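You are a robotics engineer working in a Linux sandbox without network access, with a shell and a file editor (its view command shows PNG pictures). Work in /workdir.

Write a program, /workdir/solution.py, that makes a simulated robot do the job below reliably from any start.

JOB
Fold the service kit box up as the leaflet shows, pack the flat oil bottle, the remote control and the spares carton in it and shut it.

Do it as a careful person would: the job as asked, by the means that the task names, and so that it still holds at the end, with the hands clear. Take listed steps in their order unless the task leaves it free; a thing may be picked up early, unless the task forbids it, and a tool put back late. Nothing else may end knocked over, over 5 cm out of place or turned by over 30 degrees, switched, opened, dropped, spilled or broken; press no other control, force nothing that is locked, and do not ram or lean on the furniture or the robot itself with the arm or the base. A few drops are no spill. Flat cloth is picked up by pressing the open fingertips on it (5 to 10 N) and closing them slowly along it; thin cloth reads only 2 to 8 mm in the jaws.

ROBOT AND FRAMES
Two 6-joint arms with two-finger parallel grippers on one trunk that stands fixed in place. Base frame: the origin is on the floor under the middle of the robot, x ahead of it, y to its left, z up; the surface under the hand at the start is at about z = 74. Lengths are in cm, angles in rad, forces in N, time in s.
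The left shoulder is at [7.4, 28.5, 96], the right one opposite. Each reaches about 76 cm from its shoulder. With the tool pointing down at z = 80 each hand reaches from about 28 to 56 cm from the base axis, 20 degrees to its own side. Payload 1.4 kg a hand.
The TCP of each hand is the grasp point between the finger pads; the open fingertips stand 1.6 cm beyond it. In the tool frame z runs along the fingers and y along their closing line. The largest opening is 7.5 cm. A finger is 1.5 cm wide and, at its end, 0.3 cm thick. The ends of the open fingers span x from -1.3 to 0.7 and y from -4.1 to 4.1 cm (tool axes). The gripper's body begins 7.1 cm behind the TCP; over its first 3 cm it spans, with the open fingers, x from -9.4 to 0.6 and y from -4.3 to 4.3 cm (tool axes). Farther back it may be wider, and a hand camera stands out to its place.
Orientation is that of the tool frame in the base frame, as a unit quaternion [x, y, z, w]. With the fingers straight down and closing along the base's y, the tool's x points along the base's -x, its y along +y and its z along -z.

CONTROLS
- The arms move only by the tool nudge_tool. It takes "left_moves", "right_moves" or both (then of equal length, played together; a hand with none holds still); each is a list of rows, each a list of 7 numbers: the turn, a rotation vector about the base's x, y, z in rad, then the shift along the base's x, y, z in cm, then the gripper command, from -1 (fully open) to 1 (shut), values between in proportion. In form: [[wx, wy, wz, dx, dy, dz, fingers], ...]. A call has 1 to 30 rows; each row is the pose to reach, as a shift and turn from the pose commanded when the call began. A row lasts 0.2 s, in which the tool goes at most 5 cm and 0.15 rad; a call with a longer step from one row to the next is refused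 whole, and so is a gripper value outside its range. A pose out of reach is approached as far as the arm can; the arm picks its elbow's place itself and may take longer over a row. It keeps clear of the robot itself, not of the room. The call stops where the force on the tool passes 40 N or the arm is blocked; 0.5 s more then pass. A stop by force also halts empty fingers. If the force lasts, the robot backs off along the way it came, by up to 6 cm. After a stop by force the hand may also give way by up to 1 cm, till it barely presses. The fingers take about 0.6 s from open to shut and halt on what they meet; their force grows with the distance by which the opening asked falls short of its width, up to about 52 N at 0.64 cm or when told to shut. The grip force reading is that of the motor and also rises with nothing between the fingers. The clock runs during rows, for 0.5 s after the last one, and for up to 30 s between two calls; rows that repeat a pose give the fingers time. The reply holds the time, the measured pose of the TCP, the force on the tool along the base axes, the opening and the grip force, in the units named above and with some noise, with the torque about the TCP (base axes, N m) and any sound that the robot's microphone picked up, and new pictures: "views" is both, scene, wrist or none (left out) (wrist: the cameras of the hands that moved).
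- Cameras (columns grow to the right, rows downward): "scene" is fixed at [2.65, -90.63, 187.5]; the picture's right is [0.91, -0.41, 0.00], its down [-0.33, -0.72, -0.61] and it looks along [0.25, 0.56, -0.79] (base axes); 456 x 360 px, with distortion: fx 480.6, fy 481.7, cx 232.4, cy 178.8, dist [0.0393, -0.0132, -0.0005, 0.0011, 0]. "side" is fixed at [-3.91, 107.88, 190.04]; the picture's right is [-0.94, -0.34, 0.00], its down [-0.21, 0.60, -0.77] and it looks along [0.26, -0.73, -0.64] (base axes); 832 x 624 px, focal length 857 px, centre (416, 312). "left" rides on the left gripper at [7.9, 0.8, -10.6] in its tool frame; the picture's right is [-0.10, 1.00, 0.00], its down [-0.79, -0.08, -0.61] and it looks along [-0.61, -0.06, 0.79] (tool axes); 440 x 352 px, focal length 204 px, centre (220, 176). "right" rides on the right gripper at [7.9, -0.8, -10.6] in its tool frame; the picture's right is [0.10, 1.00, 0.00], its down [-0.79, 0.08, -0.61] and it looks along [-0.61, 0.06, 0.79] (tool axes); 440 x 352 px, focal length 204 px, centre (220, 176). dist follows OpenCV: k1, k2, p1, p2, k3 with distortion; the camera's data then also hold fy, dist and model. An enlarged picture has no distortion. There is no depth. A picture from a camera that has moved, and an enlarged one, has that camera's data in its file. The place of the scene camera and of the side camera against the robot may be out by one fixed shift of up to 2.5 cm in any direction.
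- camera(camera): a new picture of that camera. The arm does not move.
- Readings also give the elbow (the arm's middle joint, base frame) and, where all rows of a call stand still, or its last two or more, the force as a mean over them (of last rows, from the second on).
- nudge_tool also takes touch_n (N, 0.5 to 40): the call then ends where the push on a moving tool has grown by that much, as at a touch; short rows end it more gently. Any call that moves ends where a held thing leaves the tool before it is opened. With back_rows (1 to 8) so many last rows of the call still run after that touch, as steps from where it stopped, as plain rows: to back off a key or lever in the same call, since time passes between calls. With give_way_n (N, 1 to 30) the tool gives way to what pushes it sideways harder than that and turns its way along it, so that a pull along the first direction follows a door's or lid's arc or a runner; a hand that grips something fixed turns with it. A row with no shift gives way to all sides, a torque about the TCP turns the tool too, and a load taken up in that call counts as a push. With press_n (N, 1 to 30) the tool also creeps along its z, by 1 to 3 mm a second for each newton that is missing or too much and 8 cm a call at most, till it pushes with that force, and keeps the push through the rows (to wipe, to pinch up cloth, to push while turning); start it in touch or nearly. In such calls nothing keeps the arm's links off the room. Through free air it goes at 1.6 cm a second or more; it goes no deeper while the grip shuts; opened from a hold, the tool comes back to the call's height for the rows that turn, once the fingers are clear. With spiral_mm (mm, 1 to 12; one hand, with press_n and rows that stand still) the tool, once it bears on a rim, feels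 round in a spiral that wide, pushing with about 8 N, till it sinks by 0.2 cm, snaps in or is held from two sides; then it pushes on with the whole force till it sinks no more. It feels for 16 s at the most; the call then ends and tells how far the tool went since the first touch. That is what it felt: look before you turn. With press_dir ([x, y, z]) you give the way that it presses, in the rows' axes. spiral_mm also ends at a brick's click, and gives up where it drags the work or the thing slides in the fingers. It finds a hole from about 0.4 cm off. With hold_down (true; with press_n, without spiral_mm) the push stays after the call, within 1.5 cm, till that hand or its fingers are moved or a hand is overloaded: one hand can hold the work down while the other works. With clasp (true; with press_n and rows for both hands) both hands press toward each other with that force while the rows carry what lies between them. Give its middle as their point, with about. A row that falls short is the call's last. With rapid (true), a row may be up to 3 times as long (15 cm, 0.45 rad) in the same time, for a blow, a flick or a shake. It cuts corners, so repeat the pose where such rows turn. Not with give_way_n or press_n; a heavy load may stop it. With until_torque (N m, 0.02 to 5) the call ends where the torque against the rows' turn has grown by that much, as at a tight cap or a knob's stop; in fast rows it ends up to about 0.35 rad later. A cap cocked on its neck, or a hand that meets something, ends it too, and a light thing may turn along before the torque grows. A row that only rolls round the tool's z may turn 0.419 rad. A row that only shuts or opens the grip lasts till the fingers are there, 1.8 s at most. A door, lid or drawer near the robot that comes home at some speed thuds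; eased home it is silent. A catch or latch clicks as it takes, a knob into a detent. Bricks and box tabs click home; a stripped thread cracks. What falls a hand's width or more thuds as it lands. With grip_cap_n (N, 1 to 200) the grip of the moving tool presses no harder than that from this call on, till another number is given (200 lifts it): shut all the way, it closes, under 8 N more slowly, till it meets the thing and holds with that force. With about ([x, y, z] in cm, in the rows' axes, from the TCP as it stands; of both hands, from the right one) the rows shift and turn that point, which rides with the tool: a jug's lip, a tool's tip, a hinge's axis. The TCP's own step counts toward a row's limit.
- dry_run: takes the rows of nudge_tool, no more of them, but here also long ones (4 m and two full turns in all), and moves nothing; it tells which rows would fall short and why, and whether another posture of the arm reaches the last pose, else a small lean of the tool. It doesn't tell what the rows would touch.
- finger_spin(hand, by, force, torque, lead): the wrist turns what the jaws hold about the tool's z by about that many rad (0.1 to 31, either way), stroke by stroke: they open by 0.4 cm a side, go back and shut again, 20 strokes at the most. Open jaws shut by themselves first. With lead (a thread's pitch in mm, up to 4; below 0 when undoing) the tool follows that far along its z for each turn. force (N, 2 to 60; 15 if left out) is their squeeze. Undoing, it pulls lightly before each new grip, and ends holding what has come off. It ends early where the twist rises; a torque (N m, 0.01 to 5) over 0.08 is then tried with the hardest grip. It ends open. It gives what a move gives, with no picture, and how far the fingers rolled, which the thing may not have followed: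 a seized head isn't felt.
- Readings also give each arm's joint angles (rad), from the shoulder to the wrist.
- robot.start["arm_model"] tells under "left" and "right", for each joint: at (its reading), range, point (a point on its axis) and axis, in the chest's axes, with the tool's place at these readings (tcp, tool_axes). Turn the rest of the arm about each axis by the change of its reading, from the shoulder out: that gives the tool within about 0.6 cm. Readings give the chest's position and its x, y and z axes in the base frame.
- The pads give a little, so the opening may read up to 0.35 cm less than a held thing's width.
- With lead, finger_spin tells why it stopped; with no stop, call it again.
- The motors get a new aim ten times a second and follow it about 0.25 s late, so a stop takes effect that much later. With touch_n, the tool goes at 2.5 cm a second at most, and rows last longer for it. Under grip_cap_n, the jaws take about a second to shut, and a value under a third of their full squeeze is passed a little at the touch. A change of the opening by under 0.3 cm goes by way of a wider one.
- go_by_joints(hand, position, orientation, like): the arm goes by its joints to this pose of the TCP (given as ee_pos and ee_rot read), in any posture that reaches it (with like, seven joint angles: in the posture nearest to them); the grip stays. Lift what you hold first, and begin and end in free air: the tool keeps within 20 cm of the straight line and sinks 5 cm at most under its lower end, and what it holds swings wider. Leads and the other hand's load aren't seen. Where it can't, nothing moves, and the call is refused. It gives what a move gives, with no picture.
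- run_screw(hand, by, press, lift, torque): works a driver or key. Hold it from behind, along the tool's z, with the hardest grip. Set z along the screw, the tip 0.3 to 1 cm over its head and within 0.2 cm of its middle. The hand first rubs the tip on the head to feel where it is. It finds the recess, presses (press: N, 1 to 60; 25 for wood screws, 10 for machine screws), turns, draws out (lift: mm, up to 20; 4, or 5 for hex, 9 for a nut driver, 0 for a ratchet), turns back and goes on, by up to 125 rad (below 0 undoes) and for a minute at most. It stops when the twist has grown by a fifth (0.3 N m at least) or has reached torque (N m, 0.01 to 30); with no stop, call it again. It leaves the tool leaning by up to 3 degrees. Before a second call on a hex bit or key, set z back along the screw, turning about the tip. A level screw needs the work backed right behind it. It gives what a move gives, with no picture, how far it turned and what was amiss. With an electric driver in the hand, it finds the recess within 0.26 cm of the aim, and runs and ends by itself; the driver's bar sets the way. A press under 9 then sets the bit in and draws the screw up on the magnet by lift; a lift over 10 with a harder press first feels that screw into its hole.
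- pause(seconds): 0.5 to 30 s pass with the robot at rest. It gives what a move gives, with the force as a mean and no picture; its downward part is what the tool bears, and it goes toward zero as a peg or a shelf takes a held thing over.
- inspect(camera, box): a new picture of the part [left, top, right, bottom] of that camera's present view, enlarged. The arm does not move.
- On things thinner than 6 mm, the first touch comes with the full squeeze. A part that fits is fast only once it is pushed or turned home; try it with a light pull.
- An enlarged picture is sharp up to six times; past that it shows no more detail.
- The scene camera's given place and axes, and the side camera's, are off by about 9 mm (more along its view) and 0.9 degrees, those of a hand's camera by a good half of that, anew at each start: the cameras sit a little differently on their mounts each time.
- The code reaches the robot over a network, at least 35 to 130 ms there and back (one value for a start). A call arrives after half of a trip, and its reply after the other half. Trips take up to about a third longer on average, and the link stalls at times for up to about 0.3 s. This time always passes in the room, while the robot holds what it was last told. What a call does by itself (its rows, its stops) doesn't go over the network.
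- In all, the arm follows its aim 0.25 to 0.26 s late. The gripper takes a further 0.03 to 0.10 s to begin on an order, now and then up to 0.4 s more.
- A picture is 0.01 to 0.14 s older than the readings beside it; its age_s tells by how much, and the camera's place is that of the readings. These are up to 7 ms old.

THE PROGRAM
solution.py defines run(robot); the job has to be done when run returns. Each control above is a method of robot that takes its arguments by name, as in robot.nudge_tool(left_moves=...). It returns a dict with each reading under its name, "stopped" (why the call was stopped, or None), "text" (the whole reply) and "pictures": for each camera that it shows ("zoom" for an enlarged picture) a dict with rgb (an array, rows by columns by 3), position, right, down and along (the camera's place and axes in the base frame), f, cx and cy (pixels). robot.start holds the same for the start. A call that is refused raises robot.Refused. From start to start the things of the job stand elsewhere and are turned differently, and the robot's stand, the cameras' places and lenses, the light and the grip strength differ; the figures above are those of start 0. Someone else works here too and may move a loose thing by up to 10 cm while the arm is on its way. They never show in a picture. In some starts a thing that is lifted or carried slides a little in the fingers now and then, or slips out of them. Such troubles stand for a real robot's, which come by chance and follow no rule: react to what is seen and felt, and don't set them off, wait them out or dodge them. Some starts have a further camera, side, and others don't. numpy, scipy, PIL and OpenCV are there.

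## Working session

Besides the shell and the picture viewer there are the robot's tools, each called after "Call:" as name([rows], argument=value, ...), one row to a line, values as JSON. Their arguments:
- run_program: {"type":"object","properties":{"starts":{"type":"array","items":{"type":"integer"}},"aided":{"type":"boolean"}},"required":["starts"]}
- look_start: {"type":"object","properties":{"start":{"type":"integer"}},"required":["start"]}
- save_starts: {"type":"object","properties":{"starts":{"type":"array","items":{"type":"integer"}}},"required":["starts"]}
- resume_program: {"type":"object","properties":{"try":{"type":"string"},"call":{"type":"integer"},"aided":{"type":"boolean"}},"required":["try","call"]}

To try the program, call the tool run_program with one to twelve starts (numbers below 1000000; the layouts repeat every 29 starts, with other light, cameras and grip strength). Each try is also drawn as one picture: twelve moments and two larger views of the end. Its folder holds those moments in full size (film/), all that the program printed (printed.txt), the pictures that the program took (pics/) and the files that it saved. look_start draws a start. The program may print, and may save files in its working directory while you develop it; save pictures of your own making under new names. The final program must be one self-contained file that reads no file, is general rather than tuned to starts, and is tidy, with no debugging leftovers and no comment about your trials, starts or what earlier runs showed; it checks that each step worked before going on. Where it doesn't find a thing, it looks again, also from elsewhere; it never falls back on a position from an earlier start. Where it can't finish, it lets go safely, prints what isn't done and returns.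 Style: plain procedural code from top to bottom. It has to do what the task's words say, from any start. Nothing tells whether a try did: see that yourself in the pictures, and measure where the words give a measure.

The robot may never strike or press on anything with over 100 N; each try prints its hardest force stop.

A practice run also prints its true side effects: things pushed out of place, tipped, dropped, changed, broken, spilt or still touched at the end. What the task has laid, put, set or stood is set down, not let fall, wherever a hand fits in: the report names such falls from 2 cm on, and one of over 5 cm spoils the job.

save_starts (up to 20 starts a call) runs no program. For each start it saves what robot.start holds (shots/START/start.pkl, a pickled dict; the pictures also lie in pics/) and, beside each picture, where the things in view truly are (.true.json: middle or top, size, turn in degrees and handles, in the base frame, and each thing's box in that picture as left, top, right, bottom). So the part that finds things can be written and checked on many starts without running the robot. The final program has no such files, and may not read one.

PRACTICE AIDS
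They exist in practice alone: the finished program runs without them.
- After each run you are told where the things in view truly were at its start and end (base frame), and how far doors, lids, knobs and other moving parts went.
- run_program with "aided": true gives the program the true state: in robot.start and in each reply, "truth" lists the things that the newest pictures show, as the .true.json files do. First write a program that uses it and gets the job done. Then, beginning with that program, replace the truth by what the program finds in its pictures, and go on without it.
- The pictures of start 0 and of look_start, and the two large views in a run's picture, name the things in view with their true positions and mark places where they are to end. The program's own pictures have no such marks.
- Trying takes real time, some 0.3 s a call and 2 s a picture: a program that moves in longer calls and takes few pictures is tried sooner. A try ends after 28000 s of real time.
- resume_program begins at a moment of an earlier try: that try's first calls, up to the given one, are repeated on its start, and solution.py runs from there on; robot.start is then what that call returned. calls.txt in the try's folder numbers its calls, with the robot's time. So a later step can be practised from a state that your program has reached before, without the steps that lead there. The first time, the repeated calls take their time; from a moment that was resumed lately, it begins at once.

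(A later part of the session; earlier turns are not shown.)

Call:
run_program(starts=[145,146,147,148,149,150,151,152,153,154,155,156])

```text
start 145: the program ran to its end; ended at 1607 s after 631 calls; force stops 1, the hardest at 40 N; side effects: none; picture: runs/070_start145/film.png
truly, at the start (base frame, cm): service kit box middle [48.9, -0.1, 74.1], turned -176.0 degrees; flat oil bottle middle [38.3, -40.5, 75.0], turned 87.0 degrees; service kit box inside top [48.9, -0.2, 74.3], turned -176.0 degrees; remote control middle [55.2, -41.3, 74.8], turned 37.0 degrees; spares carton middle [33.4, 19.7, 75.0], turned 76.0 degrees; service kit box right side middle [36.4, -0.9, 74.1], turned to 0.0 degrees (shut 90.0, open 0.0); service kit box right front ear middle [35.7, 9.9, 74.1], turned to -0.0 degrees (shut 90.0, open 0.0); service kit box right back ear middle [37.1, -11.4, 74.1], turned to 0.0 degrees (shut 90.0, open 0.0); service kit box front wall middle [48.2, 10.5, 74.1], turned to -0.0 degrees (shut 90.0, open 0.0); service kit box wall top middle [48.1, 13.2, 74.1], turned to -0.0 degrees (shut 90.0, open 0.0); service kit box inner wall middle [47.9, 15.9, 74.1], turned to 0.0 degrees (shut 90.0, open 0.0); service kit box back wall middle [49.6, -10.6, 74.1], turned to -0.0 degrees (shut 90.0, open 0.0); service kit box right lid wing middle [38.7, -21.7, 74.1], turned to 0.0 degrees (shut 90.0, open 0.0); service kit box lid middle [50.2, -20.6, 74.1], turned to 0.0 degrees (shut 90.0, open 0.0); iron flywheel middle [45.5, -89.5, 75.2], turned -65.0 degrees; service kit box left side middle [61.5, 0.7, 74.1], turned to 0.0 degrees (shut 90.0, open 0.0)
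truly, at the end (base frame, cm): service kit box middle [36.5, 9.3, 74.2], turned -175.0 degrees; flat oil bottle middle [38.3, -40.5, 75.0], turned 87.0 degrees; service kit box inside top [36.5, 9.1, 74.3], turned -175.0 degrees; remote control middle [55.2, -41.3, 74.8], turned 37.0 degrees; spares carton middle [39.6, 36.3, 75.0], turned 2.0 degrees; service kit box wall top middle [35.8, 17.1, 79.0], turned to 79.8 degrees (shut 90.0, open 0.0); service kit box lid flap middle [39.0, -20.8, 74.2], turned to 0.6 degrees (shut 90.0, open 0.0); service kit box front wall middle [35.8, 17.5, 76.6], turned to 89.5 degrees (shut 90.0, open 0.0); service kit box inner wall middle [35.8, 16.8, 76.7], turned to 99.2 degrees (shut 90.0, open 0.0); service kit box left front ear middle [43.0, 17.7, 76.6], turned to 89.6 degrees (shut 90.0, open 0.0); service kit box right front ear middle [28.6, 16.5, 76.6], turned to 89.6 degrees (shut 90.0, open 0.0); service kit box lid middle [38.2, -11.2, 74.1], turned to 0.1 degrees (shut 90.0, open 0.0); service kit box right lid wing middle [27.4, -12.5, 75.6], turned to 50.6 degrees (shut 90.0, open 0.0); red lead middle [31.0, 41.7, 74.3]; service kit box left lid wing middle [49.7, -10.6, 74.2], turned to 0.4 degrees (shut 90.0, open 0.0); service kit box left side middle [46.6, 10.2, 76.6], turned to 89.5 degrees (shut 90.0, open 0.0)
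truly, parts that move: service kit box right side turns from 90 (shut) to 0 (open) degrees: 0 at the start, 0 to 147 on the way, 89.4 at the end; service kit box right front ear turns from 90 (shut) to 0 (open) degrees: -0 at the start, -29.3 to 151.6 on the way, 89.6 at the end; service kit box right back ear turns from 90 (shut) to 0 (open) degrees: 0 at the start, -29.2 to 152.3 on the way, 88.9 at the end; service kit box front wall turns from 90 (shut) to 0 (open) degrees: -0 at the start, -0.2 to 90.6 on the way, 89.5 at the end; service kit box wall top turns from 90 (shut) to 0 (open) degrees: -0 at the start, -0.3 to 98.3 on the way, 79.8 at the end; service kit box inner wall turns from 90 (shut) to 0 (open) degrees: 0 at the start, 0 to 111.6 on the way, 99.2 at the end; service kit box back wall turns from 90 (shut) to 0 (open) degrees: -0 at the start, -1.2 to 0.5 on the way, -0.1 at the end; service kit box right lid wing turns from 90 (shut) to 0 (open) degrees: 0 at the start, 0 to 88.5 on the way, 50.6 at the end
Stopped because fold panel wing+ did not work. Not done: folding the box, packing it, shutting it.

start 146: the program ran to its end; ended at 1590 s after 643 calls; force stops 2, the hardest at 40 N; side effects: none; picture: runs/070_start146/film.png
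truly, at the start (base frame, cm): service kit box middle [47.8, 7.6, 74.1], turned 152.0 degrees; flat oil bottle middle [37.1, -31.6, 75.0], turned -77.0 degrees; service kit box inside top [47.7, 7.5, 74.3], turned 152.0 degrees; remote control middle [54.3, -29.3, 74.8], turned 152.0 degrees; spares carton middle [39.7, 40.6, 75.0], turned -98.0 degrees; service kit box right side middle [36.7, 13.4, 74.1], turned to 0.0 degrees (shut 90.0, open 0.0); service kit box right lid wing middle [27.9, -5.6, 74.1], turned to 0.0 degrees (shut 90.0, open 0.0); service kit box lid middle [38.3, -10.7, 74.1], turned to 0.0 degrees (shut 90.0, open 0.0); service kit box lid flap middle [33.8, -19.2, 74.1], turned to 0.0 degrees (shut 90.0, open 0.0); service kit box right back ear middle [31.8, 4.1, 74.1], turned to 0.0 degrees (shut 90.0, open 0.0); service kit box right front ear middle [41.7, 23.0, 74.1], turned to -0.0 degrees (shut 90.0, open 0.0); service kit box back wall middle [42.9, -1.8, 74.1], turned to -0.0 degrees (shut 90.0, open 0.0); service kit box left lid wing middle [48.4, -16.3, 74.1], turned to 0.0 degrees (shut 90.0, open 0.0); service kit box front wall middle [52.7, 17.0, 74.1], turned to -0.0 degrees (shut 90.0, open 0.0); service kit box left back ear middle [54.1, -7.5, 74.1], turned to 0.0 degrees (shut 90.0, open 0.0); service kit box wall top middle [54.0, 19.4, 74.1], turned to -0.0 degrees (shut 90.0, open 0.0)
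truly, at the end (base frame, cm): service kit box middle [39.5, 11.4, 74.1], turned 179.0 degrees; flat oil bottle middle [51.1, -28.1, 75.0], turned -71.0 degrees; service kit box inside top [39.5, 11.3, 74.3], turned 179.0 degrees; remote control middle [55.5, -30.0, 74.8], turned 138.0 degrees; spares carton middle [39.7, 40.6, 75.0], turned -98.0 degrees; service kit box lid flap middle [39.0, -15.7, 83.6], turned to 59.0 degrees (shut 90.0, open 0.0); service kit box wall top middle [39.7, 19.3, 79.0], turned to 80.8 degrees (shut 90.0, open 0.0); service kit box lid middle [39.2, -8.3, 78.8], turned to -0.2 degrees (shut 90.0, open 0.0); service kit box left lid wing middle [48.6, -8.1, 80.6], turned to 97.4 degrees (shut 90.0, open 0.0); service kit box front wall middle [39.7, 19.6, 76.6], turned to 89.5 degrees (shut 90.0, open 0.0); service kit box inner wall middle [39.7, 18.9, 76.7], turned to 98.3 degrees (shut 90.0, open 0.0); service kit box right lid wing middle [29.7, -7.7, 80.6], turned to 96.4 degrees (shut 90.0, open 0.0); service kit box left front ear middle [46.9, 19.1, 76.6], turned to 89.6 degrees (shut 90.0, open 0.0); service kit box right front ear middle [32.5, 19.4, 76.6], turned to 89.6 degrees (shut 90.0, open 0.0); service kit box left side middle [49.7, 11.2, 76.6], turned to 89.6 degrees (shut 90.0, open 0.0); service kit box right side middle [29.4, 11.6, 76.6], turned to 89.8 degrees (shut 90.0, open 0.0)
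truly, parts that move: service kit box right side turns from 90 (shut) to 0 (open) degrees: 0 at the start, 0 to 146.9 on the way, 89.8 at the end; service kit box right lid wing turns from 90 (shut) to 0 (open) degrees: 0 at the start, 0 to 161.2 on the way, 96.4 at the end; service kit box lid turns from 90 (shut) to 0 (open) degrees: 0 at the start, -0.3 to 12.6 on the way, -0.2 at the end; service kit box lid flap turns from 90 (shut) to 0 (open) degrees: 0 at the start, 0 to 121.8 on the way, 59 at the end; service kit box right back ear turns from 90 (shut) to 0 (open) degrees: 0 at the start, -28.3 to 153.7 on the way, 89.8 at the end; service kit box right front ear turns from 90 (shut) to 0 (open) degrees: -0 at the start, -28.4 to 148 on the way, 89.6 at the end; service kit box back wall turns from 90 (shut) to 0 (open) degrees: -0 at the start, -1.1 to 51.7 on the way, 22.2 at the end; service kit box left lid wing turns from 90 (shut) to 0 (open) degrees: 0 at the start, 0 to 162.5 on the way, 97.4 at the end
Stopped because pack oil bottle did not work. Not done: packing it, shutting it.

start 147: the program ran to its end; ended at 1630 s after 641 calls; force stops 0; side effects: none; picture: runs/070_start147/film.png
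truly, at the start (base frame, cm): service kit box middle [40.8, -7.7, 74.1], turned -23.0 degrees; flat oil bottle middle [50.7, -31.5, 75.0], turned -105.0 degrees; service kit box inside top [40.9, -7.6, 74.3], turned -23.0 degrees; remote control middle [65.4, -14.6, 74.8], turned 118.0 degrees; spares carton middle [32.8, 39.2, 75.0], turned -15.0 degrees; service kit box left back ear middle [33.3, 6.8, 74.1], turned to 0.0 degrees (shut 90.0, open 0.0); service kit box left lid wing middle [38.3, 16.0, 74.1], turned to 0.0 degrees (shut 90.0, open 0.0); service kit box left side middle [29.2, -2.9, 74.1], turned to 0.0 degrees (shut 90.0, open 0.0); service kit box back wall middle [44.9, 2.0, 74.1], turned to -0.0 degrees (shut 90.0, open 0.0); service kit box left front ear middle [25.1, -12.8, 74.1], turned to 0.0 degrees (shut 90.0, open 0.0); service kit box wall top middle [35.7, -20.0, 74.1], turned to 0.0 degrees (shut 90.0, open 0.0); service kit box front wall middle [36.8, -17.5, 74.1], turned to 0.0 degrees (shut 90.0, open 0.0); service kit box inner wall middle [34.7, -22.5, 74.1], turned to 0.0 degrees (shut 90.0, open 0.0); service kit box lid middle [48.8, 11.3, 74.1], turned to -0.0 degrees (shut 90.0, open 0.0); service kit box lid flap middle [52.5, 20.2, 74.1], turned to 0.0 degrees (shut 90.0, open 0.0); service kit box right front ear middle [48.3, -22.5, 74.1], turned to 0.0 degrees (shut 90.0, open 0.0)
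truly, at the end (base frame, cm): service kit box middle [38.4, -9.7, 74.1], turned 0.0 degrees; flat oil bottle middle [32.5, -10.5, 75.3], turned -1.0 degrees; service kit box inside top [38.4, -9.5, 74.3], turned 0.0 degrees; remote control middle [44.2, -10.0, 75.1], turned 179.0 degrees; spares carton middle [38.3, -6.1, 75.3], turned 180.0 degrees; service kit box wall top middle [38.4, -17.6, 79.0], turned to 80.2 degrees (shut 90.0, open 0.0); service kit box front wall middle [38.4, -17.9, 76.6], turned to 89.5 degrees (shut 90.0, open 0.0); service kit box left front ear middle [31.1, -17.5, 76.6], turned to 89.6 degrees (shut 90.0, open 0.0); service kit box inner wall middle [38.4, -17.2, 76.7], turned to 98.9 degrees (shut 90.0, open 0.0); service kit box lid flap middle [38.4, -16.8, 76.7], turned to 88.8 degrees (shut 90.0, open 0.0); service kit box right front ear middle [45.6, -17.6, 76.6], turned to 89.6 degrees (shut 90.0, open 0.0); red lead middle [31.0, 56.7, 74.3]; service kit box lid middle [38.4, -9.2, 78.8], turned to 91.4 degrees (shut 90.0, open 0.0); service kit box left lid wing middle [28.8, -9.4, 77.0], turned to 90.8 degrees (shut 90.0, open 0.0); service kit box left side middle [28.3, -9.6, 76.6], turned to 89.6 degrees (shut 90.0, open 0.0); service kit box right lid wing middle [47.8, -9.5, 77.0], turned to 100.3 degrees (shut 90.0, open 0.0)
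truly, parts that move: service kit box left back ear turns from 90 (shut) to 0 (open) degrees: 0 at the start, -30.9 to 151.6 on the way, 89.6 at the end; service kit box left lid wing turns from 90 (shut) to 0 (open) degrees: 0 at the start, 0 to 152.1 on the way, 90.8 at the end; service kit box left side turns from 90 (shut) to 0 (open) degrees: 0 at the start, 0 to 147.4 on the way, 89.6 at the end; service kit box back wall turns from 90 (shut) to 0 (open) degrees: -0 at the start, -0.8 to 90.5 on the way, 89.5 at the end; service kit box left front ear turns from 90 (shut) to 0 (open) degrees: 0 at the start, -31 to 153.3 on the way, 89.6 at the end; service kit box wall top turns from 90 (shut) to 0 (open) degrees: 0 at the start, 0 to 98.2 on the way, 80.2 at the end; service kit box front wall turns from 90 (shut) to 0 (open) degrees: 0 at the start, -0.2 to 90.6 on the way, 89.5 at the end; service kit box inner wall turns from 90 (shut) to 0 (open) degrees: 0 at the start, -1.5 to 110.5 on the way, 98.9 at the end
Trying again, because the remote control is out of reach.
The box is folded, packed and shut.

start 148: the program ran to its end; ended at 1662 s after 649 calls; force stops 0; side effects: none; picture: runs/070_start148/film.png
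truly, at the start (base frame, cm): service kit box middle [46.6, -1.6, 74.1], turned 11.0 degrees; flat oil bottle middle [39.4, -27.7, 75.0], turned 108.0 degrees; service kit box inside top [46.6, -1.4, 74.3], turned 11.0 degrees; remote control middle [56.3, -26.2, 74.8], turned -169.0 degrees; spares carton middle [48.0, 41.8, 75.0], turned 125.0 degrees; service kit box left back ear middle [32.3, 6.4, 74.1], turned to 0.0 degrees (shut 90.0, open 0.0); service kit box left lid wing middle [31.4, 16.8, 74.1], turned to 0.0 degrees (shut 90.0, open 0.0); service kit box back wall middle [44.7, 8.8, 74.1], turned to -0.0 degrees (shut 90.0, open 0.0); service kit box left side middle [34.3, -4.0, 74.1], turned to 0.0 degrees (shut 90.0, open 0.0); service kit box lid middle [42.8, 18.6, 74.1], turned to 0.0 degrees (shut 90.0, open 0.0); service kit box left front ear middle [36.3, -14.5, 74.1], turned to -0.0 degrees (shut 90.0, open 0.0); service kit box lid flap middle [41.0, 28.1, 74.1], turned to 0.0 degrees (shut 90.0, open 0.0); service kit box front wall middle [48.6, -12.0, 74.1], turned to -0.0 degrees (shut 90.0, open 0.0); service kit box wall top middle [49.1, -14.7, 74.1], turned to -0.0 degrees (shut 90.0, open 0.0); service kit box inner wall middle [49.7, -17.3, 74.1], turned to -0.0 degrees (shut 90.0, open 0.0); service kit box right back ear middle [57.0, 11.1, 74.1], turned to 0.0 degrees (shut 90.0, open 0.0)
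truly, at the end (base frame, cm): service kit box middle [41.0, -10.4, 74.1], turned -2.0 degrees; flat oil bottle middle [35.1, -10.6, 75.3], turned 178.0 degrees; service kit box inside top [41.0, -10.3, 74.3], turned -2.0 degrees; remote control middle [46.9, -10.7, 75.1], turned 178.0 degrees; spares carton middle [41.1, -6.5, 75.3], turned -3.0 degrees; service kit box wall top middle [40.7, -18.3, 79.0], turned to 79.8 degrees (shut 90.0, open 0.0); service kit box left front ear middle [33.4, -18.0, 76.6], turned to 89.6 degrees (shut 90.0, open 0.0); service kit box front wall middle [40.7, -18.6, 76.6], turned to 89.5 degrees (shut 90.0, open 0.0); service kit box lid flap middle [40.7, -17.5, 77.3], turned to 87.8 degrees (shut 90.0, open 0.0); service kit box inner wall middle [40.7, -17.9, 76.7], turned to 99.2 degrees (shut 90.0, open 0.0); red lead middle [36.0, 56.7, 74.3]; service kit box right front ear middle [47.9, -18.6, 76.6], turned to 89.6 degrees (shut 90.0, open 0.0); service kit box left lid wing middle [31.5, -9.7, 77.3], turned to 95.6 degrees (shut 90.0, open 0.0); service kit box lid middle [41.0, -9.7, 79.1], turned to 91.6 degrees (shut 90.0, open 0.0); service kit box left side middle [30.8, -10.1, 76.6], turned to 89.4 degrees (shut 90.0, open 0.0); service kit box right lid wing middle [50.6, -10.4, 77.2], turned to 92.0 degrees (shut 90.0, open 0.0)
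truly, parts that move: service kit box left back ear turns from 90 (shut) to 0 (open) degrees: 0 at the start, -29.1 to 147.2 on the way, 89.4 at the end; service kit box left lid wing turns from 90 (shut) to 0 (open) degrees: 0 at the start, 0 to 159.8 on the way, 95.6 at the end; service kit box back wall turns from 90 (shut) to 0 (open) degrees: -0 at the start, -0.3 to 90.5 on the way, 87.3 at the end; service kit box left side turns from 90 (shut) to 0 (open) degrees: 0 at the start, 0 to 147 on the way, 89.4 at the end; service kit box lid turns from 90 (shut) to 0 (open) degrees: 0 at the start, -0.5 to 91.6 on the way, 91.6 at the end; service kit box left front ear turns from 90 (shut) to 0 (open) degrees: -0 at the start, -29.2 to 98.4 on the way, 89.6 at the end; service kit box lid flap turns from 90 (shut) to 0 (open) degrees: 0 at the start, 0 to 129.6 on the way, 87.8 at the end; service kit box front wall turns from 90 (shut) to 0 (open) degrees: -0 at the start, -0.2 to 90.9 on the way, 89.5 at the end
Trying again, because the left hand lost its touch.
The box is folded, packed and shut.

start 149: the program ran to its end; ended at 1607 s after 620 calls; force stops 0; side effects: none; picture: runs/070_start149/film.png
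truly, at the start (base frame, cm): service kit box middle [46.8, 1.1, 74.1], turned -3.0 degrees; flat oil bottle middle [44.3, -25.2, 75.0], turned 159.0 degrees; service kit box inside top [46.8, 1.2, 74.3], turned -3.0 degrees; remote control middle [76.1, -19.7, 74.8], turned -80.0 degrees; spares carton middle [48.8, 39.9, 75.0], turned -19.0 degrees; service kit box left back ear middle [35.0, 12.3, 74.1], turned to 0.0 degrees (shut 90.0, open 0.0); service kit box left side middle [34.3, 1.8, 74.1], turned to 0.0 degrees (shut 90.0, open 0.0); service kit box left lid wing middle [36.6, 22.7, 74.1], turned to 0.0 degrees (shut 90.0, open 0.0); service kit box back wall middle [47.5, 11.6, 74.1], turned to -0.0 degrees (shut 90.0, open 0.0); service kit box lid middle [48.1, 21.7, 74.1], turned to 0.0 degrees (shut 90.0, open 0.0); service kit box left front ear middle [33.6, -8.9, 74.1], turned to -0.0 degrees (shut 90.0, open 0.0); service kit box front wall middle [46.2, -9.5, 74.1], turned to -0.0 degrees (shut 90.0, open 0.0); service kit box lid flap middle [48.7, 31.2, 74.1], turned to 0.0 degrees (shut 90.0, open 0.0); service kit box wall top middle [46.0, -12.2, 74.1], turned to -0.0 degrees (shut 90.0, open 0.0); service kit box right back ear middle [60.0, 10.8, 74.1], turned to 0.0 degrees (shut 90.0, open 0.0); service kit box inner wall middle [45.9, -14.9, 74.1], turned to -0.0 degrees (shut 90.0, open 0.0)
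truly, at the end (base frame, cm): service kit box middle [43.1, -12.0, 74.1], turned 0.0 degrees; flat oil bottle middle [37.2, -12.6, 75.3], turned -179.0 degrees; service kit box inside top [43.1, -11.8, 74.3], turned 0.0 degrees; remote control middle [49.0, -12.8, 75.1], turned 0.0 degrees; spares carton middle [43.1, -7.9, 75.3], turned -180.0 degrees; service kit box wall top middle [43.1, -19.8, 79.0], turned to 79.7 degrees (shut 90.0, open 0.0); service kit box left front ear middle [35.9, -19.9, 76.6], turned to 89.6 degrees (shut 90.0, open 0.0); service kit box front wall middle [43.1, -20.2, 76.6], turned to 89.5 degrees (shut 90.0, open 0.0); service kit box inner wall middle [43.1, -19.5, 76.7], turned to 99.3 degrees (shut 90.0, open 0.0); service kit box lid flap middle [43.1, -19.0, 76.9], turned to 86.9 degrees (shut 90.0, open 0.0); service kit box right front ear middle [50.4, -19.8, 76.6], turned to 89.6 degrees (shut 90.0, open 0.0); red lead middle [41.0, 56.7, 74.3]; service kit box left side middle [33.0, -12.0, 76.6], turned to 89.7 degrees (shut 90.0, open 0.0); service kit box left lid wing middle [33.5, -11.6, 77.1], turned to 92.3 degrees (shut 90.0, open 0.0); service kit box lid middle [43.1, -11.3, 78.9], turned to 92.7 degrees (shut 90.0, open 0.0); service kit box right lid wing middle [52.6, -11.6, 77.1], turned to 98.1 degrees (shut 90.0, open 0.0)
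truly, parts that move: service kit box left back ear turns from 90 (shut) to 0 (open) degrees: 0 at the start, -35.1 to 155.2 on the way, 89.4 at the end; service kit box left side turns from 90 (shut) to 0 (open) degrees: 0 at the start, 0 to 148.4 on the way, 89.7 at the end; service kit box left lid wing turns from 90 (shut) to 0 (open) degrees: 0 at the start, 0 to 154.5 on the way, 92.3 at the end; service kit box back wall turns from 90 (shut) to 0 (open) degrees: -0 at the start, -1 to 90.5 on the way, 87.4 at the end; service kit box lid turns from 90 (shut) to 0 (open) degrees: 0 at the start, -0.4 to 92.7 on the way, 92.7 at the end; service kit box left front ear turns from 90 (shut) to 0 (open) degrees: -0 at the start, -35.1 to 146.4 on the way, 89.6 at the end; service kit box front wall turns from 90 (shut) to 0 (open) degrees: -0 at the start, -0.2 to 90.6 on the way, 89.5 at the end; service kit box lid flap turns from 90 (shut) to 0 (open) degrees: 0 at the start, 0 to 123.9 on the way, 86.9 at the end
Trying again, because the two hands cannot reach the work together.
The box is folded, packed and shut.

start 150: the program ran to its end; ended at 1461 s after 579 calls; force stops 0; side effects: none; picture: runs/070_start150/film.png
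truly, at the start (base frame, cm): service kit box middle [44.8, -10.8, 74.1], turned -5.0 degrees; flat oil bottle middle [35.2, -37.0, 75.0], turned 23.0 degrees; service kit box inside top [44.8, -10.6, 74.3], turned -5.0 degrees; remote control middle [65.1, -43.8, 74.8], turned -157.0 degrees; spares carton middle [34.3, 33.0, 75.0], turned 34.0 degrees; service kit box left back ear middle [33.3, 0.9, 74.1], turned to 0.0 degrees (shut 90.0, open 0.0); service kit box left lid wing middle [35.3, 11.1, 74.1], turned to 0.0 degrees (shut 90.0, open 0.0); service kit box left side middle [32.3, -9.6, 74.1], turned to 0.0 degrees (shut 90.0, open 0.0); service kit box left front ear middle [31.3, -20.3, 74.1], turned to -0.0 degrees (shut 90.0, open 0.0); service kit box back wall middle [45.8, -0.3, 74.1], turned to -0.0 degrees (shut 90.0, open 0.0); service kit box inner wall middle [43.3, -26.7, 74.1], turned to -0.0 degrees (shut 90.0, open 0.0); service kit box wall top middle [43.5, -24.1, 74.1], turned to -0.0 degrees (shut 90.0, open 0.0); service kit box lid middle [46.7, 9.7, 74.1], turned to 0.0 degrees (shut 90.0, open 0.0); service kit box front wall middle [43.8, -21.3, 74.1], turned to -0.0 degrees (shut 90.0, open 0.0); service kit box lid flap middle [47.6, 19.3, 74.1], turned to 0.0 degrees (shut 90.0, open 0.0); service kit box right front ear middle [56.3, -22.7, 74.1], turned to -0.0 degrees (shut 90.0, open 0.0)
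truly, at the end (base frame, cm): service kit box middle [40.2, -9.5, 74.1], turned -3.0 degrees; flat oil bottle middle [34.0, -9.7, 75.3], turned 177.0 degrees; service kit box inside top [40.2, -9.3, 74.3], turned -3.0 degrees; remote control middle [46.1, -9.9, 75.1], turned -3.0 degrees; spares carton middle [40.2, -5.8, 75.3], turned -3.0 degrees; red lead middle [36.0, 46.7, 74.3]; service kit box wall top middle [39.8, -17.3, 79.0], turned to 79.8 degrees (shut 90.0, open 0.0); service kit box left front ear middle [32.6, -17.0, 76.6], turned to 89.6 degrees (shut 90.0, open 0.0); service kit box front wall middle [39.8, -17.7, 76.6], turned to 89.5 degrees (shut 90.0, open 0.0); service kit box inner wall middle [39.8, -17.0, 76.7], turned to 99.2 degrees (shut 90.0, open 0.0); service kit box lid flap middle [39.9, -16.5, 76.8], turned to 86.3 degrees (shut 90.0, open 0.0); service kit box right front ear middle [47.1, -17.7, 76.6], turned to 89.6 degrees (shut 90.0, open 0.0); brown lead middle [45.0, 56.2, 74.3]; service kit box lid middle [40.2, -8.8, 78.8], turned to 93.4 degrees (shut 90.0, open 0.0); service kit box left side middle [30.0, -9.0, 76.6], turned to 89.4 degrees (shut 90.0, open 0.0); service kit box left lid wing middle [30.5, -8.6, 77.0], turned to 87.7 degrees (shut 90.0, open 0.0)
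truly, parts that move: service kit box left back ear turns from 90 (shut) to 0 (open) degrees: 0 at the start, -30.4 to 155.4 on the way, 89.4 at the end; service kit box left lid wing turns from 90 (shut) to 0 (open) degrees: 0 at the start, 0 to 147.1 on the way, 87.7 at the end; service kit box left side turns from 90 (shut) to 0 (open) degrees: 0 at the start, 0 to 147.3 on the way, 89.4 at the end; service kit box left front ear turns from 90 (shut) to 0 (open) degrees: -0 at the start, -30.4 to 154.5 on the way, 89.6 at the end; service kit box back wall turns from 90 (shut) to 0 (open) degrees: -0 at the start, -1 to 90.5 on the way, 87.5 at the end; service kit box inner wall turns from 90 (shut) to 0 (open) degrees: -0 at the start, -0.1 to 110.5 on the way, 99.2 at the end; service kit box wall top turns from 90 (shut) to 0 (open) degrees: -0 at the start, -0 to 98.1 on the way, 79.8 at the end; service kit box lid turns from 90 (shut) to 0 (open) degrees: 0 at the start, -0.3 to 93.4 on the way, 93.4 at the end
Trying again, because the remote control is out of reach.
The box is folded, packed and shut.

start 151: the program ran to its end; ended at 1474 s after 597 calls; force stops 3, the hardest at 40 N; side effects: none; picture: runs/070_start151/film.png
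truly, at the start (base frame, cm): service kit box middle [48.4, -14.9, 74.1], turned -3.0 degrees; flat oil bottle middle [48.4, -36.0, 75.1], turned 0.0 degrees; service kit box inside top [48.4, -14.8, 74.3], turned -3.0 degrees; remote control middle [58.5, -37.7, 74.8], turned -82.0 degrees; spares carton middle [30.1, 27.9, 75.0], turned -66.0 degrees; service kit box left lid wing middle [37.9, 6.5, 74.1], turned to 0.0 degrees (shut 90.0, open 0.0); service kit box left back ear middle [36.4, -3.8, 74.1], turned to 0.0 degrees (shut 90.0, open 0.0); service kit box left side middle [35.9, -14.3, 74.1], turned to 0.0 degrees (shut 90.0, open 0.0); service kit box lid middle [49.4, 5.7, 74.1], turned to -0.0 degrees (shut 90.0, open 0.0); service kit box back wall middle [48.9, -4.4, 74.1], turned to -0.0 degrees (shut 90.0, open 0.0); service kit box lid flap middle [49.9, 15.3, 74.1], turned to 0.0 degrees (shut 90.0, open 0.0); service kit box left front ear middle [35.4, -25.1, 74.1], turned to 0.0 degrees (shut 90.0, open 0.0); iron flywheel middle [45.5, -84.5, 75.2], turned -65.0 degrees; service kit box right lid wing middle [61.0, 5.4, 74.1], turned to 0.0 degrees (shut 90.0, open 0.0); service kit box right back ear middle [61.5, -5.0, 74.1], turned to 0.0 degrees (shut 90.0, open 0.0); service kit box front wall middle [47.9, -25.5, 74.1], turned to -0.0 degrees (shut 90.0, open 0.0)
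truly, at the end (base frame, cm): service kit box middle [38.0, -9.1, 74.1], turned -5.0 degrees; flat oil bottle middle [31.9, -9.4, 75.3], turned 175.0 degrees; service kit box inside top [38.0, -8.9, 74.3], turned -5.0 degrees; remote control middle [43.7, -9.9, 75.1], turned -5.0 degrees; spares carton middle [38.2, -5.3, 75.3], turned 174.0 degrees; red lead middle [31.0, 46.7, 74.3]; service kit box wall top middle [37.2, -16.9, 79.0], turned to 80.3 degrees (shut 90.0, open 0.0); service kit box front wall middle [37.2, -17.2, 76.6], turned to 89.5 degrees (shut 90.0, open 0.0); service kit box inner wall middle [37.3, -16.5, 76.7], turned to 98.7 degrees (shut 90.0, open 0.0); service kit box left front ear middle [30.0, -16.2, 76.6], turned to 89.6 degrees (shut 90.0, open 0.0); service kit box lid flap middle [37.3, -16.1, 76.8], turned to 86.5 degrees (shut 90.0, open 0.0); service kit box right front ear middle [44.5, -17.6, 76.6], turned to 89.6 degrees (shut 90.0, open 0.0); brown lead middle [40.0, 56.2, 74.3]; red plug middle [33.4, 57.3, 74.6], turned 0.0 degrees; red plug middle [28.6, 57.3, 74.6], turned 0.0 degrees; service kit box lid middle [38.0, -8.4, 78.9], turned to 93.1 degrees (shut 90.0, open 0.0)
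truly, parts that move: service kit box left lid wing turns from 90 (shut) to 0 (open) degrees: 0 at the start, 0 to 154.7 on the way, 92.2 at the end; service kit box left back ear turns from 90 (shut) to 0 (open) degrees: 0 at the start, -26.2 to 152.9 on the way, 89.5 at the end; service kit box left side turns from 90 (shut) to 0 (open) degrees: 0 at the start, 0 to 145.6 on the way, 89.3 at the end; service kit box lid turns from 90 (shut) to 0 (open) degrees: -0 at the start, -0.3 to 93.1 on the way, 93.1 at the end; service kit box back wall turns from 90 (shut) to 0 (open) degrees: -0 at the start, -0.2 to 90.5 on the way, 87.4 at the end; service kit box lid flap turns from 90 (shut) to 0 (open) degrees: 0 at the start, 0 to 122 on the way, 86.5 at the end; service kit box left front ear turns from 90 (shut) to 0 (open) degrees: 0 at the start, -26.2 to 153.9 on the way, 89.6 at the end; service kit box right lid wing turns from 90 (shut) to 0 (open) degrees: 0 at the start, 0 to 155.1 on the way, 92.4 at the end
The box is folded, packed and shut.

start 152: the program ran to its end; ended at 1489 s after 583 calls; force stops 1, the hardest at 40 N; side effects: none; picture: runs/070_start152/film.png
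truly, at the start (base frame, cm): service kit box middle [41.3, -7.9, 74.1], turned -10.0 degrees; flat oil bottle middle [42.3, -39.9, 75.0], turned 101.0 degrees; service kit box inside top [41.3, -7.7, 74.3], turned -10.0 degrees; remote control middle [30.0, -34.9, 74.8], turned -107.0 degrees; spares carton middle [30.3, 27.5, 75.0], turned -177.0 degrees; service kit box left back ear middle [30.9, 4.7, 74.1], turned to 0.0 degrees (shut 90.0, open 0.0); service kit box left side middle [28.9, -5.6, 74.1], turned to 0.0 degrees (shut 90.0, open 0.0); service kit box left lid wing middle [33.7, 14.8, 74.1], turned to 0.0 degrees (shut 90.0, open 0.0); service kit box back wall middle [43.2, 2.5, 74.1], turned to -0.0 degrees (shut 90.0, open 0.0); service kit box left front ear middle [27.0, -16.2, 74.1], turned to -0.0 degrees (shut 90.0, open 0.0); service kit box inner wall middle [38.4, -23.6, 74.1], turned to -0.0 degrees (shut 90.0, open 0.0); service kit box wall top middle [38.9, -21.0, 74.1], turned to -0.0 degrees (shut 90.0, open 0.0); service kit box front wall middle [39.4, -18.3, 74.1], turned to -0.0 degrees (shut 90.0, open 0.0); service kit box lid middle [45.0, 12.4, 74.1], turned to 0.0 degrees (shut 90.0, open 0.0); service kit box right front ear middle [51.7, -20.7, 74.1], turned to -0.0 degrees (shut 90.0, open 0.0); service kit box lid flap middle [46.8, 21.9, 74.1], turned to 0.0 degrees (shut 90.0, open 0.0)
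truly, at the end (base frame, cm): service kit box middle [36.9, -10.9, 74.1], turned -1.0 degrees; flat oil bottle middle [30.7, -11.7, 75.3], turned -180.0 degrees; service kit box inside top [36.9, -10.8, 74.3], turned -1.0 degrees; spares carton middle [36.9, -7.3, 75.3], turned -178.0 degrees; red lead middle [31.0, 46.7, 74.3]; service kit box wall top middle [36.8, -18.8, 79.0], turned to 80.2 degrees (shut 90.0, open 0.0); service kit box front wall middle [36.8, -19.1, 76.6], turned to 89.5 degrees (shut 90.0, open 0.0); service kit box inner wall middle [36.8, -18.4, 76.7], turned to 98.8 degrees (shut 90.0, open 0.0); service kit box lid flap middle [36.8, -18.0, 76.8], turned to 86.5 degrees (shut 90.0, open 0.0); service kit box right front ear middle [44.0, -18.8, 76.6], turned to 89.6 degrees (shut 90.0, open 0.0); red plug middle [33.4, 57.3, 74.6], turned 0.0 degrees; brown lead middle [40.0, 56.2, 74.3]; red plug middle [28.6, 57.3, 74.6], turned 0.0 degrees; service kit box lid middle [36.9, -10.2, 78.9], turned to 93.2 degrees (shut 90.0, open 0.0); service kit box left lid wing middle [27.3, -10.4, 77.0], turned to 94.4 degrees (shut 90.0, open 0.0); service kit box left side middle [26.7, -10.8, 76.6], turned to 89.4 degrees (shut 90.0, open 0.0)
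truly, parts that move: service kit box left back ear turns from 90 (shut) to 0 (open) degrees: 0 at the start, -28.6 to 150.7 on the way, 89.4 at the end; service kit box left side turns from 90 (shut) to 0 (open) degrees: 0 at the start, 0 to 146.9 on the way, 89.4 at the end; service kit box left lid wing turns from 90 (shut) to 0 (open) degrees: 0 at the start, 0 to 158.4 on the way, 94.4 at the end; service kit box back wall turns from 90 (shut) to 0 (open) degrees: -0 at the start, -0.4 to 90.5 on the way, 87.4 at the end; service kit box left front ear turns from 90 (shut) to 0 (open) degrees: -0 at the start, -28.6 to 147.8 on the way, 89.6 at the end; service kit box inner wall turns from 90 (shut) to 0 (open) degrees: -0 at the start, -0 to 112.1 on the way, 98.8 at the end; service kit box wall top turns from 90 (shut) to 0 (open) degrees: -0 at the start, -0 to 97.9 on the way, 80.2 at the end; service kit box front wall turns from 90 (shut) to 0 (open) degrees: -0 at the start, -0.2 to 90.6 on the way, 89.5 at the end
The box is folded, packed and shut.

start 153: the program ran to its end; ended at 1726 s after 669 calls; force stops 1, the hardest at 40 N; side effects: none; picture: runs/070_start153/film.png
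truly, at the start (base frame, cm): service kit box middle [46.2, -12.2, 74.1], turned 16.0 degrees; flat oil bottle middle [32.3, -36.2, 75.0], turned -27.0 degrees; service kit box inside top [46.2, -12.0, 74.3], turned 16.0 degrees; remote control middle [57.0, -36.5, 74.8], turned 95.0 degrees; spares carton middle [37.7, 32.2, 75.0], turned -124.0 degrees; service kit box left lid wing middle [29.5, 4.9, 74.1], turned to 0.0 degrees (shut 90.0, open 0.0); service kit box left front ear middle [37.0, -25.9, 74.1], turned to -0.0 degrees (shut 90.0, open 0.0); service kit box left back ear middle [31.3, -5.4, 74.1], turned to 0.0 degrees (shut 90.0, open 0.0); service kit box lid middle [40.7, 7.7, 74.1], turned to 0.0 degrees (shut 90.0, open 0.0); service kit box left side middle [34.1, -15.6, 74.1], turned to 0.0 degrees (shut 90.0, open 0.0); service kit box back wall middle [43.4, -2.0, 74.1], turned to -0.0 degrees (shut 90.0, open 0.0); service kit box lid flap middle [38.1, 16.9, 74.1], turned to 0.0 degrees (shut 90.0, open 0.0); service kit box wall top middle [49.8, -25.0, 74.1], turned to -0.0 degrees (shut 90.0, open 0.0); service kit box front wall middle [49.1, -22.4, 74.1], turned to -0.0 degrees (shut 90.0, open 0.0); service kit box inner wall middle [50.5, -27.6, 74.1], turned to -0.0 degrees (shut 90.0, open 0.0); service kit box right lid wing middle [51.7, 11.1, 74.1], turned to 0.0 degrees (shut 90.0, open 0.0)
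truly, at the end (base frame, cm): service kit box middle [37.3, -7.7, 74.2], turned -4.0 degrees; flat oil bottle middle [32.3, -36.2, 75.0], turned -27.0 degrees; service kit box inside top [37.3, -7.5, 74.3], turned -4.0 degrees; remote control middle [57.0, -36.5, 74.8], turned 95.0 degrees; spares carton middle [37.7, 32.2, 75.0], turned -124.0 degrees; service kit box wall top middle [36.7, -15.5, 79.0], turned to 82.4 degrees (shut 90.0, open 0.0); service kit box lid flap middle [39.5, 22.5, 74.2], turned to 0.4 degrees (shut 90.0, open 0.0); service kit box front wall middle [36.7, -15.9, 76.6], turned to 89.4 degrees (shut 90.0, open 0.0); service kit box inner wall middle [36.8, -15.1, 76.7], turned to 96.6 degrees (shut 90.0, open 0.0); service kit box right front ear middle [44.0, -16.0, 76.6], turned to 89.6 degrees (shut 90.0, open 0.0); service kit box left front ear middle [29.5, -15.0, 76.6], turned to 89.6 degrees (shut 90.0, open 0.0); service kit box lid middle [38.8, 12.9, 74.1], turned to 0.1 degrees (shut 90.0, open 0.0); service kit box right lid wing middle [48.4, 12.5, 76.0], turned to 94.7 degrees (shut 90.0, open 0.0); service kit box left lid wing middle [28.2, 14.0, 75.7], turned to 57.9 degrees (shut 90.0, open 0.0); service kit box right side middle [47.5, -8.4, 76.6], turned to 89.1 degrees (shut 90.0, open 0.0); service kit box left side middle [27.1, -6.9, 76.6], turned to 89.3 degrees (shut 90.0, open 0.0)
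truly, parts that move: service kit box left lid wing turns from 90 (shut) to 0 (open) degrees: 0 at the start, 0 to 108.1 on the way, 57.9 at the end; service kit box left front ear turns from 90 (shut) to 0 (open) degrees: -0 at the start, -30.8 to 150.9 on the way, 89.6 at the end; service kit box left back ear turns from 90 (shut) to 0 (open) degrees: 0 at the start, -30.8 to 151.5 on the way, 88.5 at the end; service kit box lid turns from 90 (shut) to 0 (open) degrees: 0 at the start, -0.3 to 0.2 on the way, 0.1 at the end; service kit box left side turns from 90 (shut) to 0 (open) degrees: 0 at the start, 0 to 147.4 on the way, 89.3 at the end; service kit box back wall turns from 90 (shut) to 0 (open) degrees: -0 at the start, -0.2 to 0.3 on the way, -0.1 at the end; service kit box lid flap turns from 90 (shut) to 0 (open) degrees: 0 at the start, 0 to 0.4 on the way, 0.4 at the end; service kit box wall top turns from 90 (shut) to 0 (open) degrees: -0 at the start, -0 to 98.1 on the way, 82.4 at the end
Stopped because fold panel wing- did not work. Not done: folding the box, packing it, shutting it.

start 154: the program ran to its end; ended at 1384 s after 528 calls; force stops 1, the hardest at 40 N; side effects: none; picture: runs/070_start154/film.png
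truly, at the start (base frame, cm): service kit box middle [41.1, -7.5, 74.1], turned -7.0 degrees; flat oil bottle middle [39.0, -33.7, 75.0], turned -113.0 degrees; service kit box inside top [41.1, -7.4, 74.3], turned -7.0 degrees; remote control middle [55.6, -32.0, 74.8], turned 30.0 degrees; spares carton middle [44.3, 31.9, 75.0], turned 162.0 degrees; service kit box left back ear middle [29.8, 4.4, 74.1], turned to 0.0 degrees (shut 90.0, open 0.0); service kit box left side middle [28.6, -6.1, 74.1], turned to 0.0 degrees (shut 90.0, open 0.0); service kit box left lid wing middle [32.0, 14.6, 74.1], turned to 0.0 degrees (shut 90.0, open 0.0); service kit box back wall middle [42.3, 3.0, 74.1], turned to -0.0 degrees (shut 90.0, open 0.0); service kit box lid middle [43.4, 13.0, 74.1], turned to 0.0 degrees (shut 90.0, open 0.0); service kit box left front ear middle [27.4, -16.8, 74.1], turned to -0.0 degrees (shut 90.0, open 0.0); service kit box wall top middle [39.5, -20.7, 74.1], turned to -0.0 degrees (shut 90.0, open 0.0); service kit box front wall middle [39.8, -18.0, 74.1], turned to -0.0 degrees (shut 90.0, open 0.0); service kit box inner wall middle [39.2, -23.4, 74.1], turned to -0.0 degrees (shut 90.0, open 0.0); service kit box lid flap middle [44.5, 22.5, 74.1], turned to 0.0 degrees (shut 90.0, open 0.0); service kit box right back ear middle [54.7, 1.5, 74.1], turned to 0.0 degrees (shut 90.0, open 0.0)
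truly, at the end (base frame, cm): service kit box middle [38.2, -7.4, 74.1], turned -3.0 degrees; flat oil bottle middle [32.4, -7.3, 75.3], turned -2.0 degrees; service kit box inside top [38.2, -7.2, 74.3], turned -3.0 degrees; remote control middle [43.9, -7.8, 75.1], turned 178.0 degrees; red lead middle [26.0, 46.7, 74.3]; service kit box wall top middle [37.8, -15.2, 79.0], turned to 80.3 degrees (shut 90.0, open 0.0); service kit box front wall middle [37.8, -15.6, 76.6], turned to 89.5 degrees (shut 90.0, open 0.0); service kit box left front ear middle [30.6, -14.9, 76.6], turned to 89.6 degrees (shut 90.0, open 0.0); brown lead middle [35.0, 56.2, 74.3]; service kit box inner wall middle [37.8, -14.9, 76.7], turned to 98.7 degrees (shut 90.0, open 0.0); service kit box lid flap middle [37.9, -14.4, 76.7], turned to 86.3 degrees (shut 90.0, open 0.0); red plug middle [28.4, 57.3, 74.6], turned 0.0 degrees; service kit box right front ear middle [45.1, -15.6, 76.6], turned to 89.6 degrees (shut 90.0, open 0.0); red plug middle [23.6, 57.3, 74.6], turned 0.0 degrees; service kit box lid middle [38.2, -6.7, 78.8], turned to 93.4 degrees (shut 90.0, open 0.0); service kit box left lid wing middle [28.8, -6.5, 77.0], turned to 98.0 degrees (shut 90.0, open 0.0)
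truly, parts that move: service kit box left back ear turns from 90 (shut) to 0 (open) degrees: 0 at the start, -29.1 to 153.7 on the way, 89.7 at the end; service kit box left side turns from 90 (shut) to 0 (open) degrees: 0 at the start, 0 to 147 on the way, 89.4 at the end; service kit box left lid wing turns from 90 (shut) to 0 (open) degrees: 0 at the start, 0 to 164.7 on the way, 98 at the end; service kit box back wall turns from 90 (shut) to 0 (open) degrees: -0 at the start, -0.2 to 90.5 on the way, 87.5 at the end; service kit box lid turns from 90 (shut) to 0 (open) degrees: 0 at the start, -0.5 to 93.4 on the way, 93.4 at the end; service kit box left front ear turns from 90 (shut) to 0 (open) degrees: -0 at the start, -29.2 to 151.9 on the way, 89.6 at the end; service kit box wall top turns from 90 (shut) to 0 (open) degrees: -0 at the start, -0 to 97.4 on the way, 80.3 at the end; service kit box front wall turns from 90 (shut) to 0 (open) degrees: -0 at the start, -0.2 to 90.6 on the way, 89.5 at the end
The box is folded, packed and shut.

start 155: the program ran to its end; ended at 1470 s after 580 calls; force stops 1, the hardest at 40 N; side effects: none; picture: runs/070_start155/film.png
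truly, at the start (base frame, cm): service kit box middle [45.5, -19.4, 74.1], turned -30.0 degrees; flat oil bottle middle [43.0, -46.3, 75.0], turned 85.0 degrees; service kit box inside top [45.6, -19.3, 74.3], turned -30.0 degrees; remote control middle [64.0, -44.0, 74.8], turned 3.0 degrees; spares carton middle [52.6, 27.1, 75.0], turned -137.0 degrees; service kit box left front ear middle [29.3, -22.4, 74.1], turned to -0.0 degrees (shut 90.0, open 0.0); service kit box inner wall middle [37.5, -33.3, 74.1], turned to -0.0 degrees (shut 90.0, open 0.0); service kit box wall top middle [38.9, -30.9, 74.1], turned to -0.0 degrees (shut 90.0, open 0.0); service kit box left back ear middle [39.9, -4.0, 74.1], turned to 0.0 degrees (shut 90.0, open 0.0); service kit box left side middle [34.7, -13.1, 74.1], turned to 0.0 degrees (shut 90.0, open 0.0); service kit box front wall middle [40.2, -28.6, 74.1], turned to -0.0 degrees (shut 90.0, open 0.0); service kit box left lid wing middle [46.0, 4.5, 74.1], turned to 0.0 degrees (shut 90.0, open 0.0); service kit box back wall middle [50.8, -10.3, 74.1], turned to -0.0 degrees (shut 90.0, open 0.0); service kit box right front ear middle [51.0, -35.0, 74.1], turned to -0.0 degrees (shut 90.0, open 0.0); service kit box lid middle [55.9, -1.5, 74.1], turned to 0.0 degrees (shut 90.0, open 0.0); service kit box right side middle [56.4, -25.7, 74.1], turned to 0.0 degrees (shut 90.0, open 0.0)
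truly, at the end (base frame, cm): service kit box middle [40.1, -7.8, 74.1], turned 0.0 degrees; flat oil bottle middle [33.9, -8.6, 75.3], turned 180.0 degrees; service kit box inside top [40.1, -7.6, 74.3], turned 0.0 degrees; remote control middle [45.8, -8.3, 75.1], turned -179.0 degrees; spares carton middle [40.1, -4.0, 75.3], turned 180.0 degrees; red lead middle [36.0, 36.7, 74.3]; red plug middle [33.6, 47.3, 74.6], turned 0.0 degrees; red plug middle [38.4, 47.3, 74.6], turned 0.0 degrees; brown lead middle [45.0, 46.2, 74.3]; service kit box wall top middle [40.1, -15.6, 79.0], turned to 79.6 degrees (shut 90.0, open 0.0); service kit box left front ear middle [32.9, -15.6, 76.5], turned to 89.6 degrees (shut 90.0, open 0.0); service kit box front wall middle [40.1, -15.9, 76.6], turned to 89.5 degrees (shut 90.0, open 0.0); service kit box inner wall middle [40.1, -15.2, 76.7], turned to 99.4 degrees (shut 90.0, open 0.0); service kit box lid flap middle [40.1, -14.8, 76.6], turned to 85.9 degrees (shut 90.0, open 0.0); brown plug middle [42.6, 56.8, 74.6], turned 0.0 degrees; service kit box right front ear middle [47.3, -15.6, 76.6], turned to 89.6 degrees (shut 90.0, open 0.0)
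truly, parts that move: service kit box left front ear turns from 90 (shut) to 0 (open) degrees: -0 at the start, -68.7 to 153 on the way, 89.6 at the end; service kit box inner wall turns from 90 (shut) to 0 (open) degrees: -0 at the start, -0 to 111.2 on the way, 99.4 at the end; service kit box wall top turns from 90 (shut) to 0 (open) degrees: -0 at the start, -0 to 98.1 on the way, 79.6 at the end; service kit box left back ear turns from 90 (shut) to 0 (open) degrees: 0 at the start, -68.7 to 153.2 on the way, 89.5 at the end; service kit box left side turns from 90 (shut) to 0 (open) degrees: 0 at the start, 0 to 157.9 on the way, 90.8 at the end; service kit box front wall turns from 90 (shut) to 0 (open) degrees: -0 at the start, -0.2 to 90.6 on the way, 89.5 at the end; service kit box left lid wing turns from 90 (shut) to 0 (open) degrees: 0 at the start, 0 to 150 on the way, 89.4 at the end; service kit box back wall turns from 90 (shut) to 0 (open) degrees: -0 at the start, -1.1 to 90.5 on the way, 87.5 at the end
The box is folded, packed and shut.

start 156: the program ran to its end; ended at 1898 s after 761 calls; force stops 0; side effects: none; picture: runs/070_start156/film.png
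truly, at the start (base frame, cm): service kit box middle [33.7, -17.7, 74.1], turned -24.0 degrees; flat oil bottle middle [41.3, -55.2, 75.0], turned 158.0 degrees; service kit box inside top [33.8, -17.6, 74.3], turned -24.0 degrees; remote control middle [54.9, -40.0, 74.8], turned 40.0 degrees; spares carton middle [40.1, 21.8, 75.0], turned -42.0 degrees; service kit box left back ear middle [26.5, -3.1, 74.1], turned to 0.0 degrees (shut 90.0, open 0.0); service kit box left lid wing middle [31.6, 6.1, 74.1], turned to 0.0 degrees (shut 90.0, open 0.0); service kit box inner wall middle [27.3, -32.4, 74.1], turned to -0.0 degrees (shut 90.0, open 0.0); service kit box wall top middle [28.4, -29.9, 74.1], turned to -0.0 degrees (shut 90.0, open 0.0); service kit box left side middle [22.2, -12.7, 74.1], turned to 0.0 degrees (shut 90.0, open 0.0); service kit box back wall middle [38.0, -8.0, 74.1], turned to -0.0 degrees (shut 90.0, open 0.0); service kit box right front ear middle [40.9, -32.6, 74.1], turned to -0.0 degrees (shut 90.0, open 0.0); service kit box front wall middle [29.5, -27.4, 74.1], turned to -0.0 degrees (shut 90.0, open 0.0); service kit box lid middle [42.0, 1.2, 74.1], turned to 0.0 degrees (shut 90.0, open 0.0); service kit box lid flap middle [45.9, 10.0, 74.1], turned to 0.0 degrees (shut 90.0, open 0.0); service kit box left front ear middle [17.9, -22.5, 74.1], turned to -0.0 degrees (shut 90.0, open 0.0)
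truly, at the end (base frame, cm): service kit box middle [34.8, -10.6, 74.1], turned -6.0 degrees; flat oil bottle middle [28.7, -10.4, 75.3], turned 175.0 degrees; service kit box inside top [34.8, -10.4, 74.3], turned -6.0 degrees; remote control middle [40.3, -11.4, 75.1], turned 173.0 degrees; spares carton middle [35.2, -6.9, 75.3], turned 175.0 degrees; red lead middle [26.0, 36.7, 74.3]; brown lead middle [35.0, 46.2, 74.3]; service kit box wall top middle [34.0, -18.4, 79.0], turned to 80.1 degrees (shut 90.0, open 0.0); service kit box front wall middle [34.0, -18.7, 76.6], turned to 89.5 degrees (shut 90.0, open 0.0); service kit box inner wall middle [34.0, -18.0, 76.7], turned to 99.0 degrees (shut 90.0, open 0.0); service kit box lid flap middle [34.1, -17.7, 76.6], turned to 88.2 degrees (shut 90.0, open 0.0); service kit box right front ear middle [41.2, -19.1, 76.6], turned to 89.6 degrees (shut 90.0, open 0.0); service kit box left front ear middle [26.8, -17.7, 76.6], turned to 89.6 degrees (shut 90.0, open 0.0); service kit box lid middle [34.8, -10.1, 78.8], turned to 91.9 degrees (shut 90.0, open 0.0); service kit box right lid wing middle [44.1, -11.3, 76.9], turned to 99.8 degrees (shut 90.0, open 0.0); service kit box right side middle [44.9, -11.6, 76.6], turned to 89.3 degrees (shut 90.0, open 0.0)
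truly, parts that move: service kit box left back ear turns from 90 (shut) to 0 (open) degrees: 0 at the start, -29.4 to 148.8 on the way, 89.5 at the end; service kit box left lid wing turns from 90 (shut) to 0 (open) degrees: 0 at the start, 0 to 154.5 on the way, 92.1 at the end; service kit box inner wall turns from 90 (shut) to 0 (open) degrees: -0 at the start, -0.1 to 114 on the way, 99 at the end; service kit box wall top turns from 90 (shut) to 0 (open) degrees: -0 at the start, -0 to 98.3 on the way, 80.1 at the end; service kit box left side turns from 90 (shut) to 0 (open) degrees: 0 at the start, 0 to 147.1 on the way, 89.3 at the end; service kit box back wall turns from 90 (shut) to 0 (open) degrees: -0 at the start, -1.1 to 90.5 on the way, 89.5 at the end; service kit box right front ear turns from 90 (shut) to 0 (open) degrees: -0 at the start, -32 to 151.4 on the way, 89.6 at the end; service kit box front wall turns from 90 (shut) to 0 (open) degrees: -0 at the start, -0.2 to 90.7 on the way, 89.5 at the end
Trying again, because the two hands cannot reach the work together.
Trying again, because the two hands cannot reach the work together.
Trying again, because the spares carton slipped out of the fingers.
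The box is folded, packed and shut.
```

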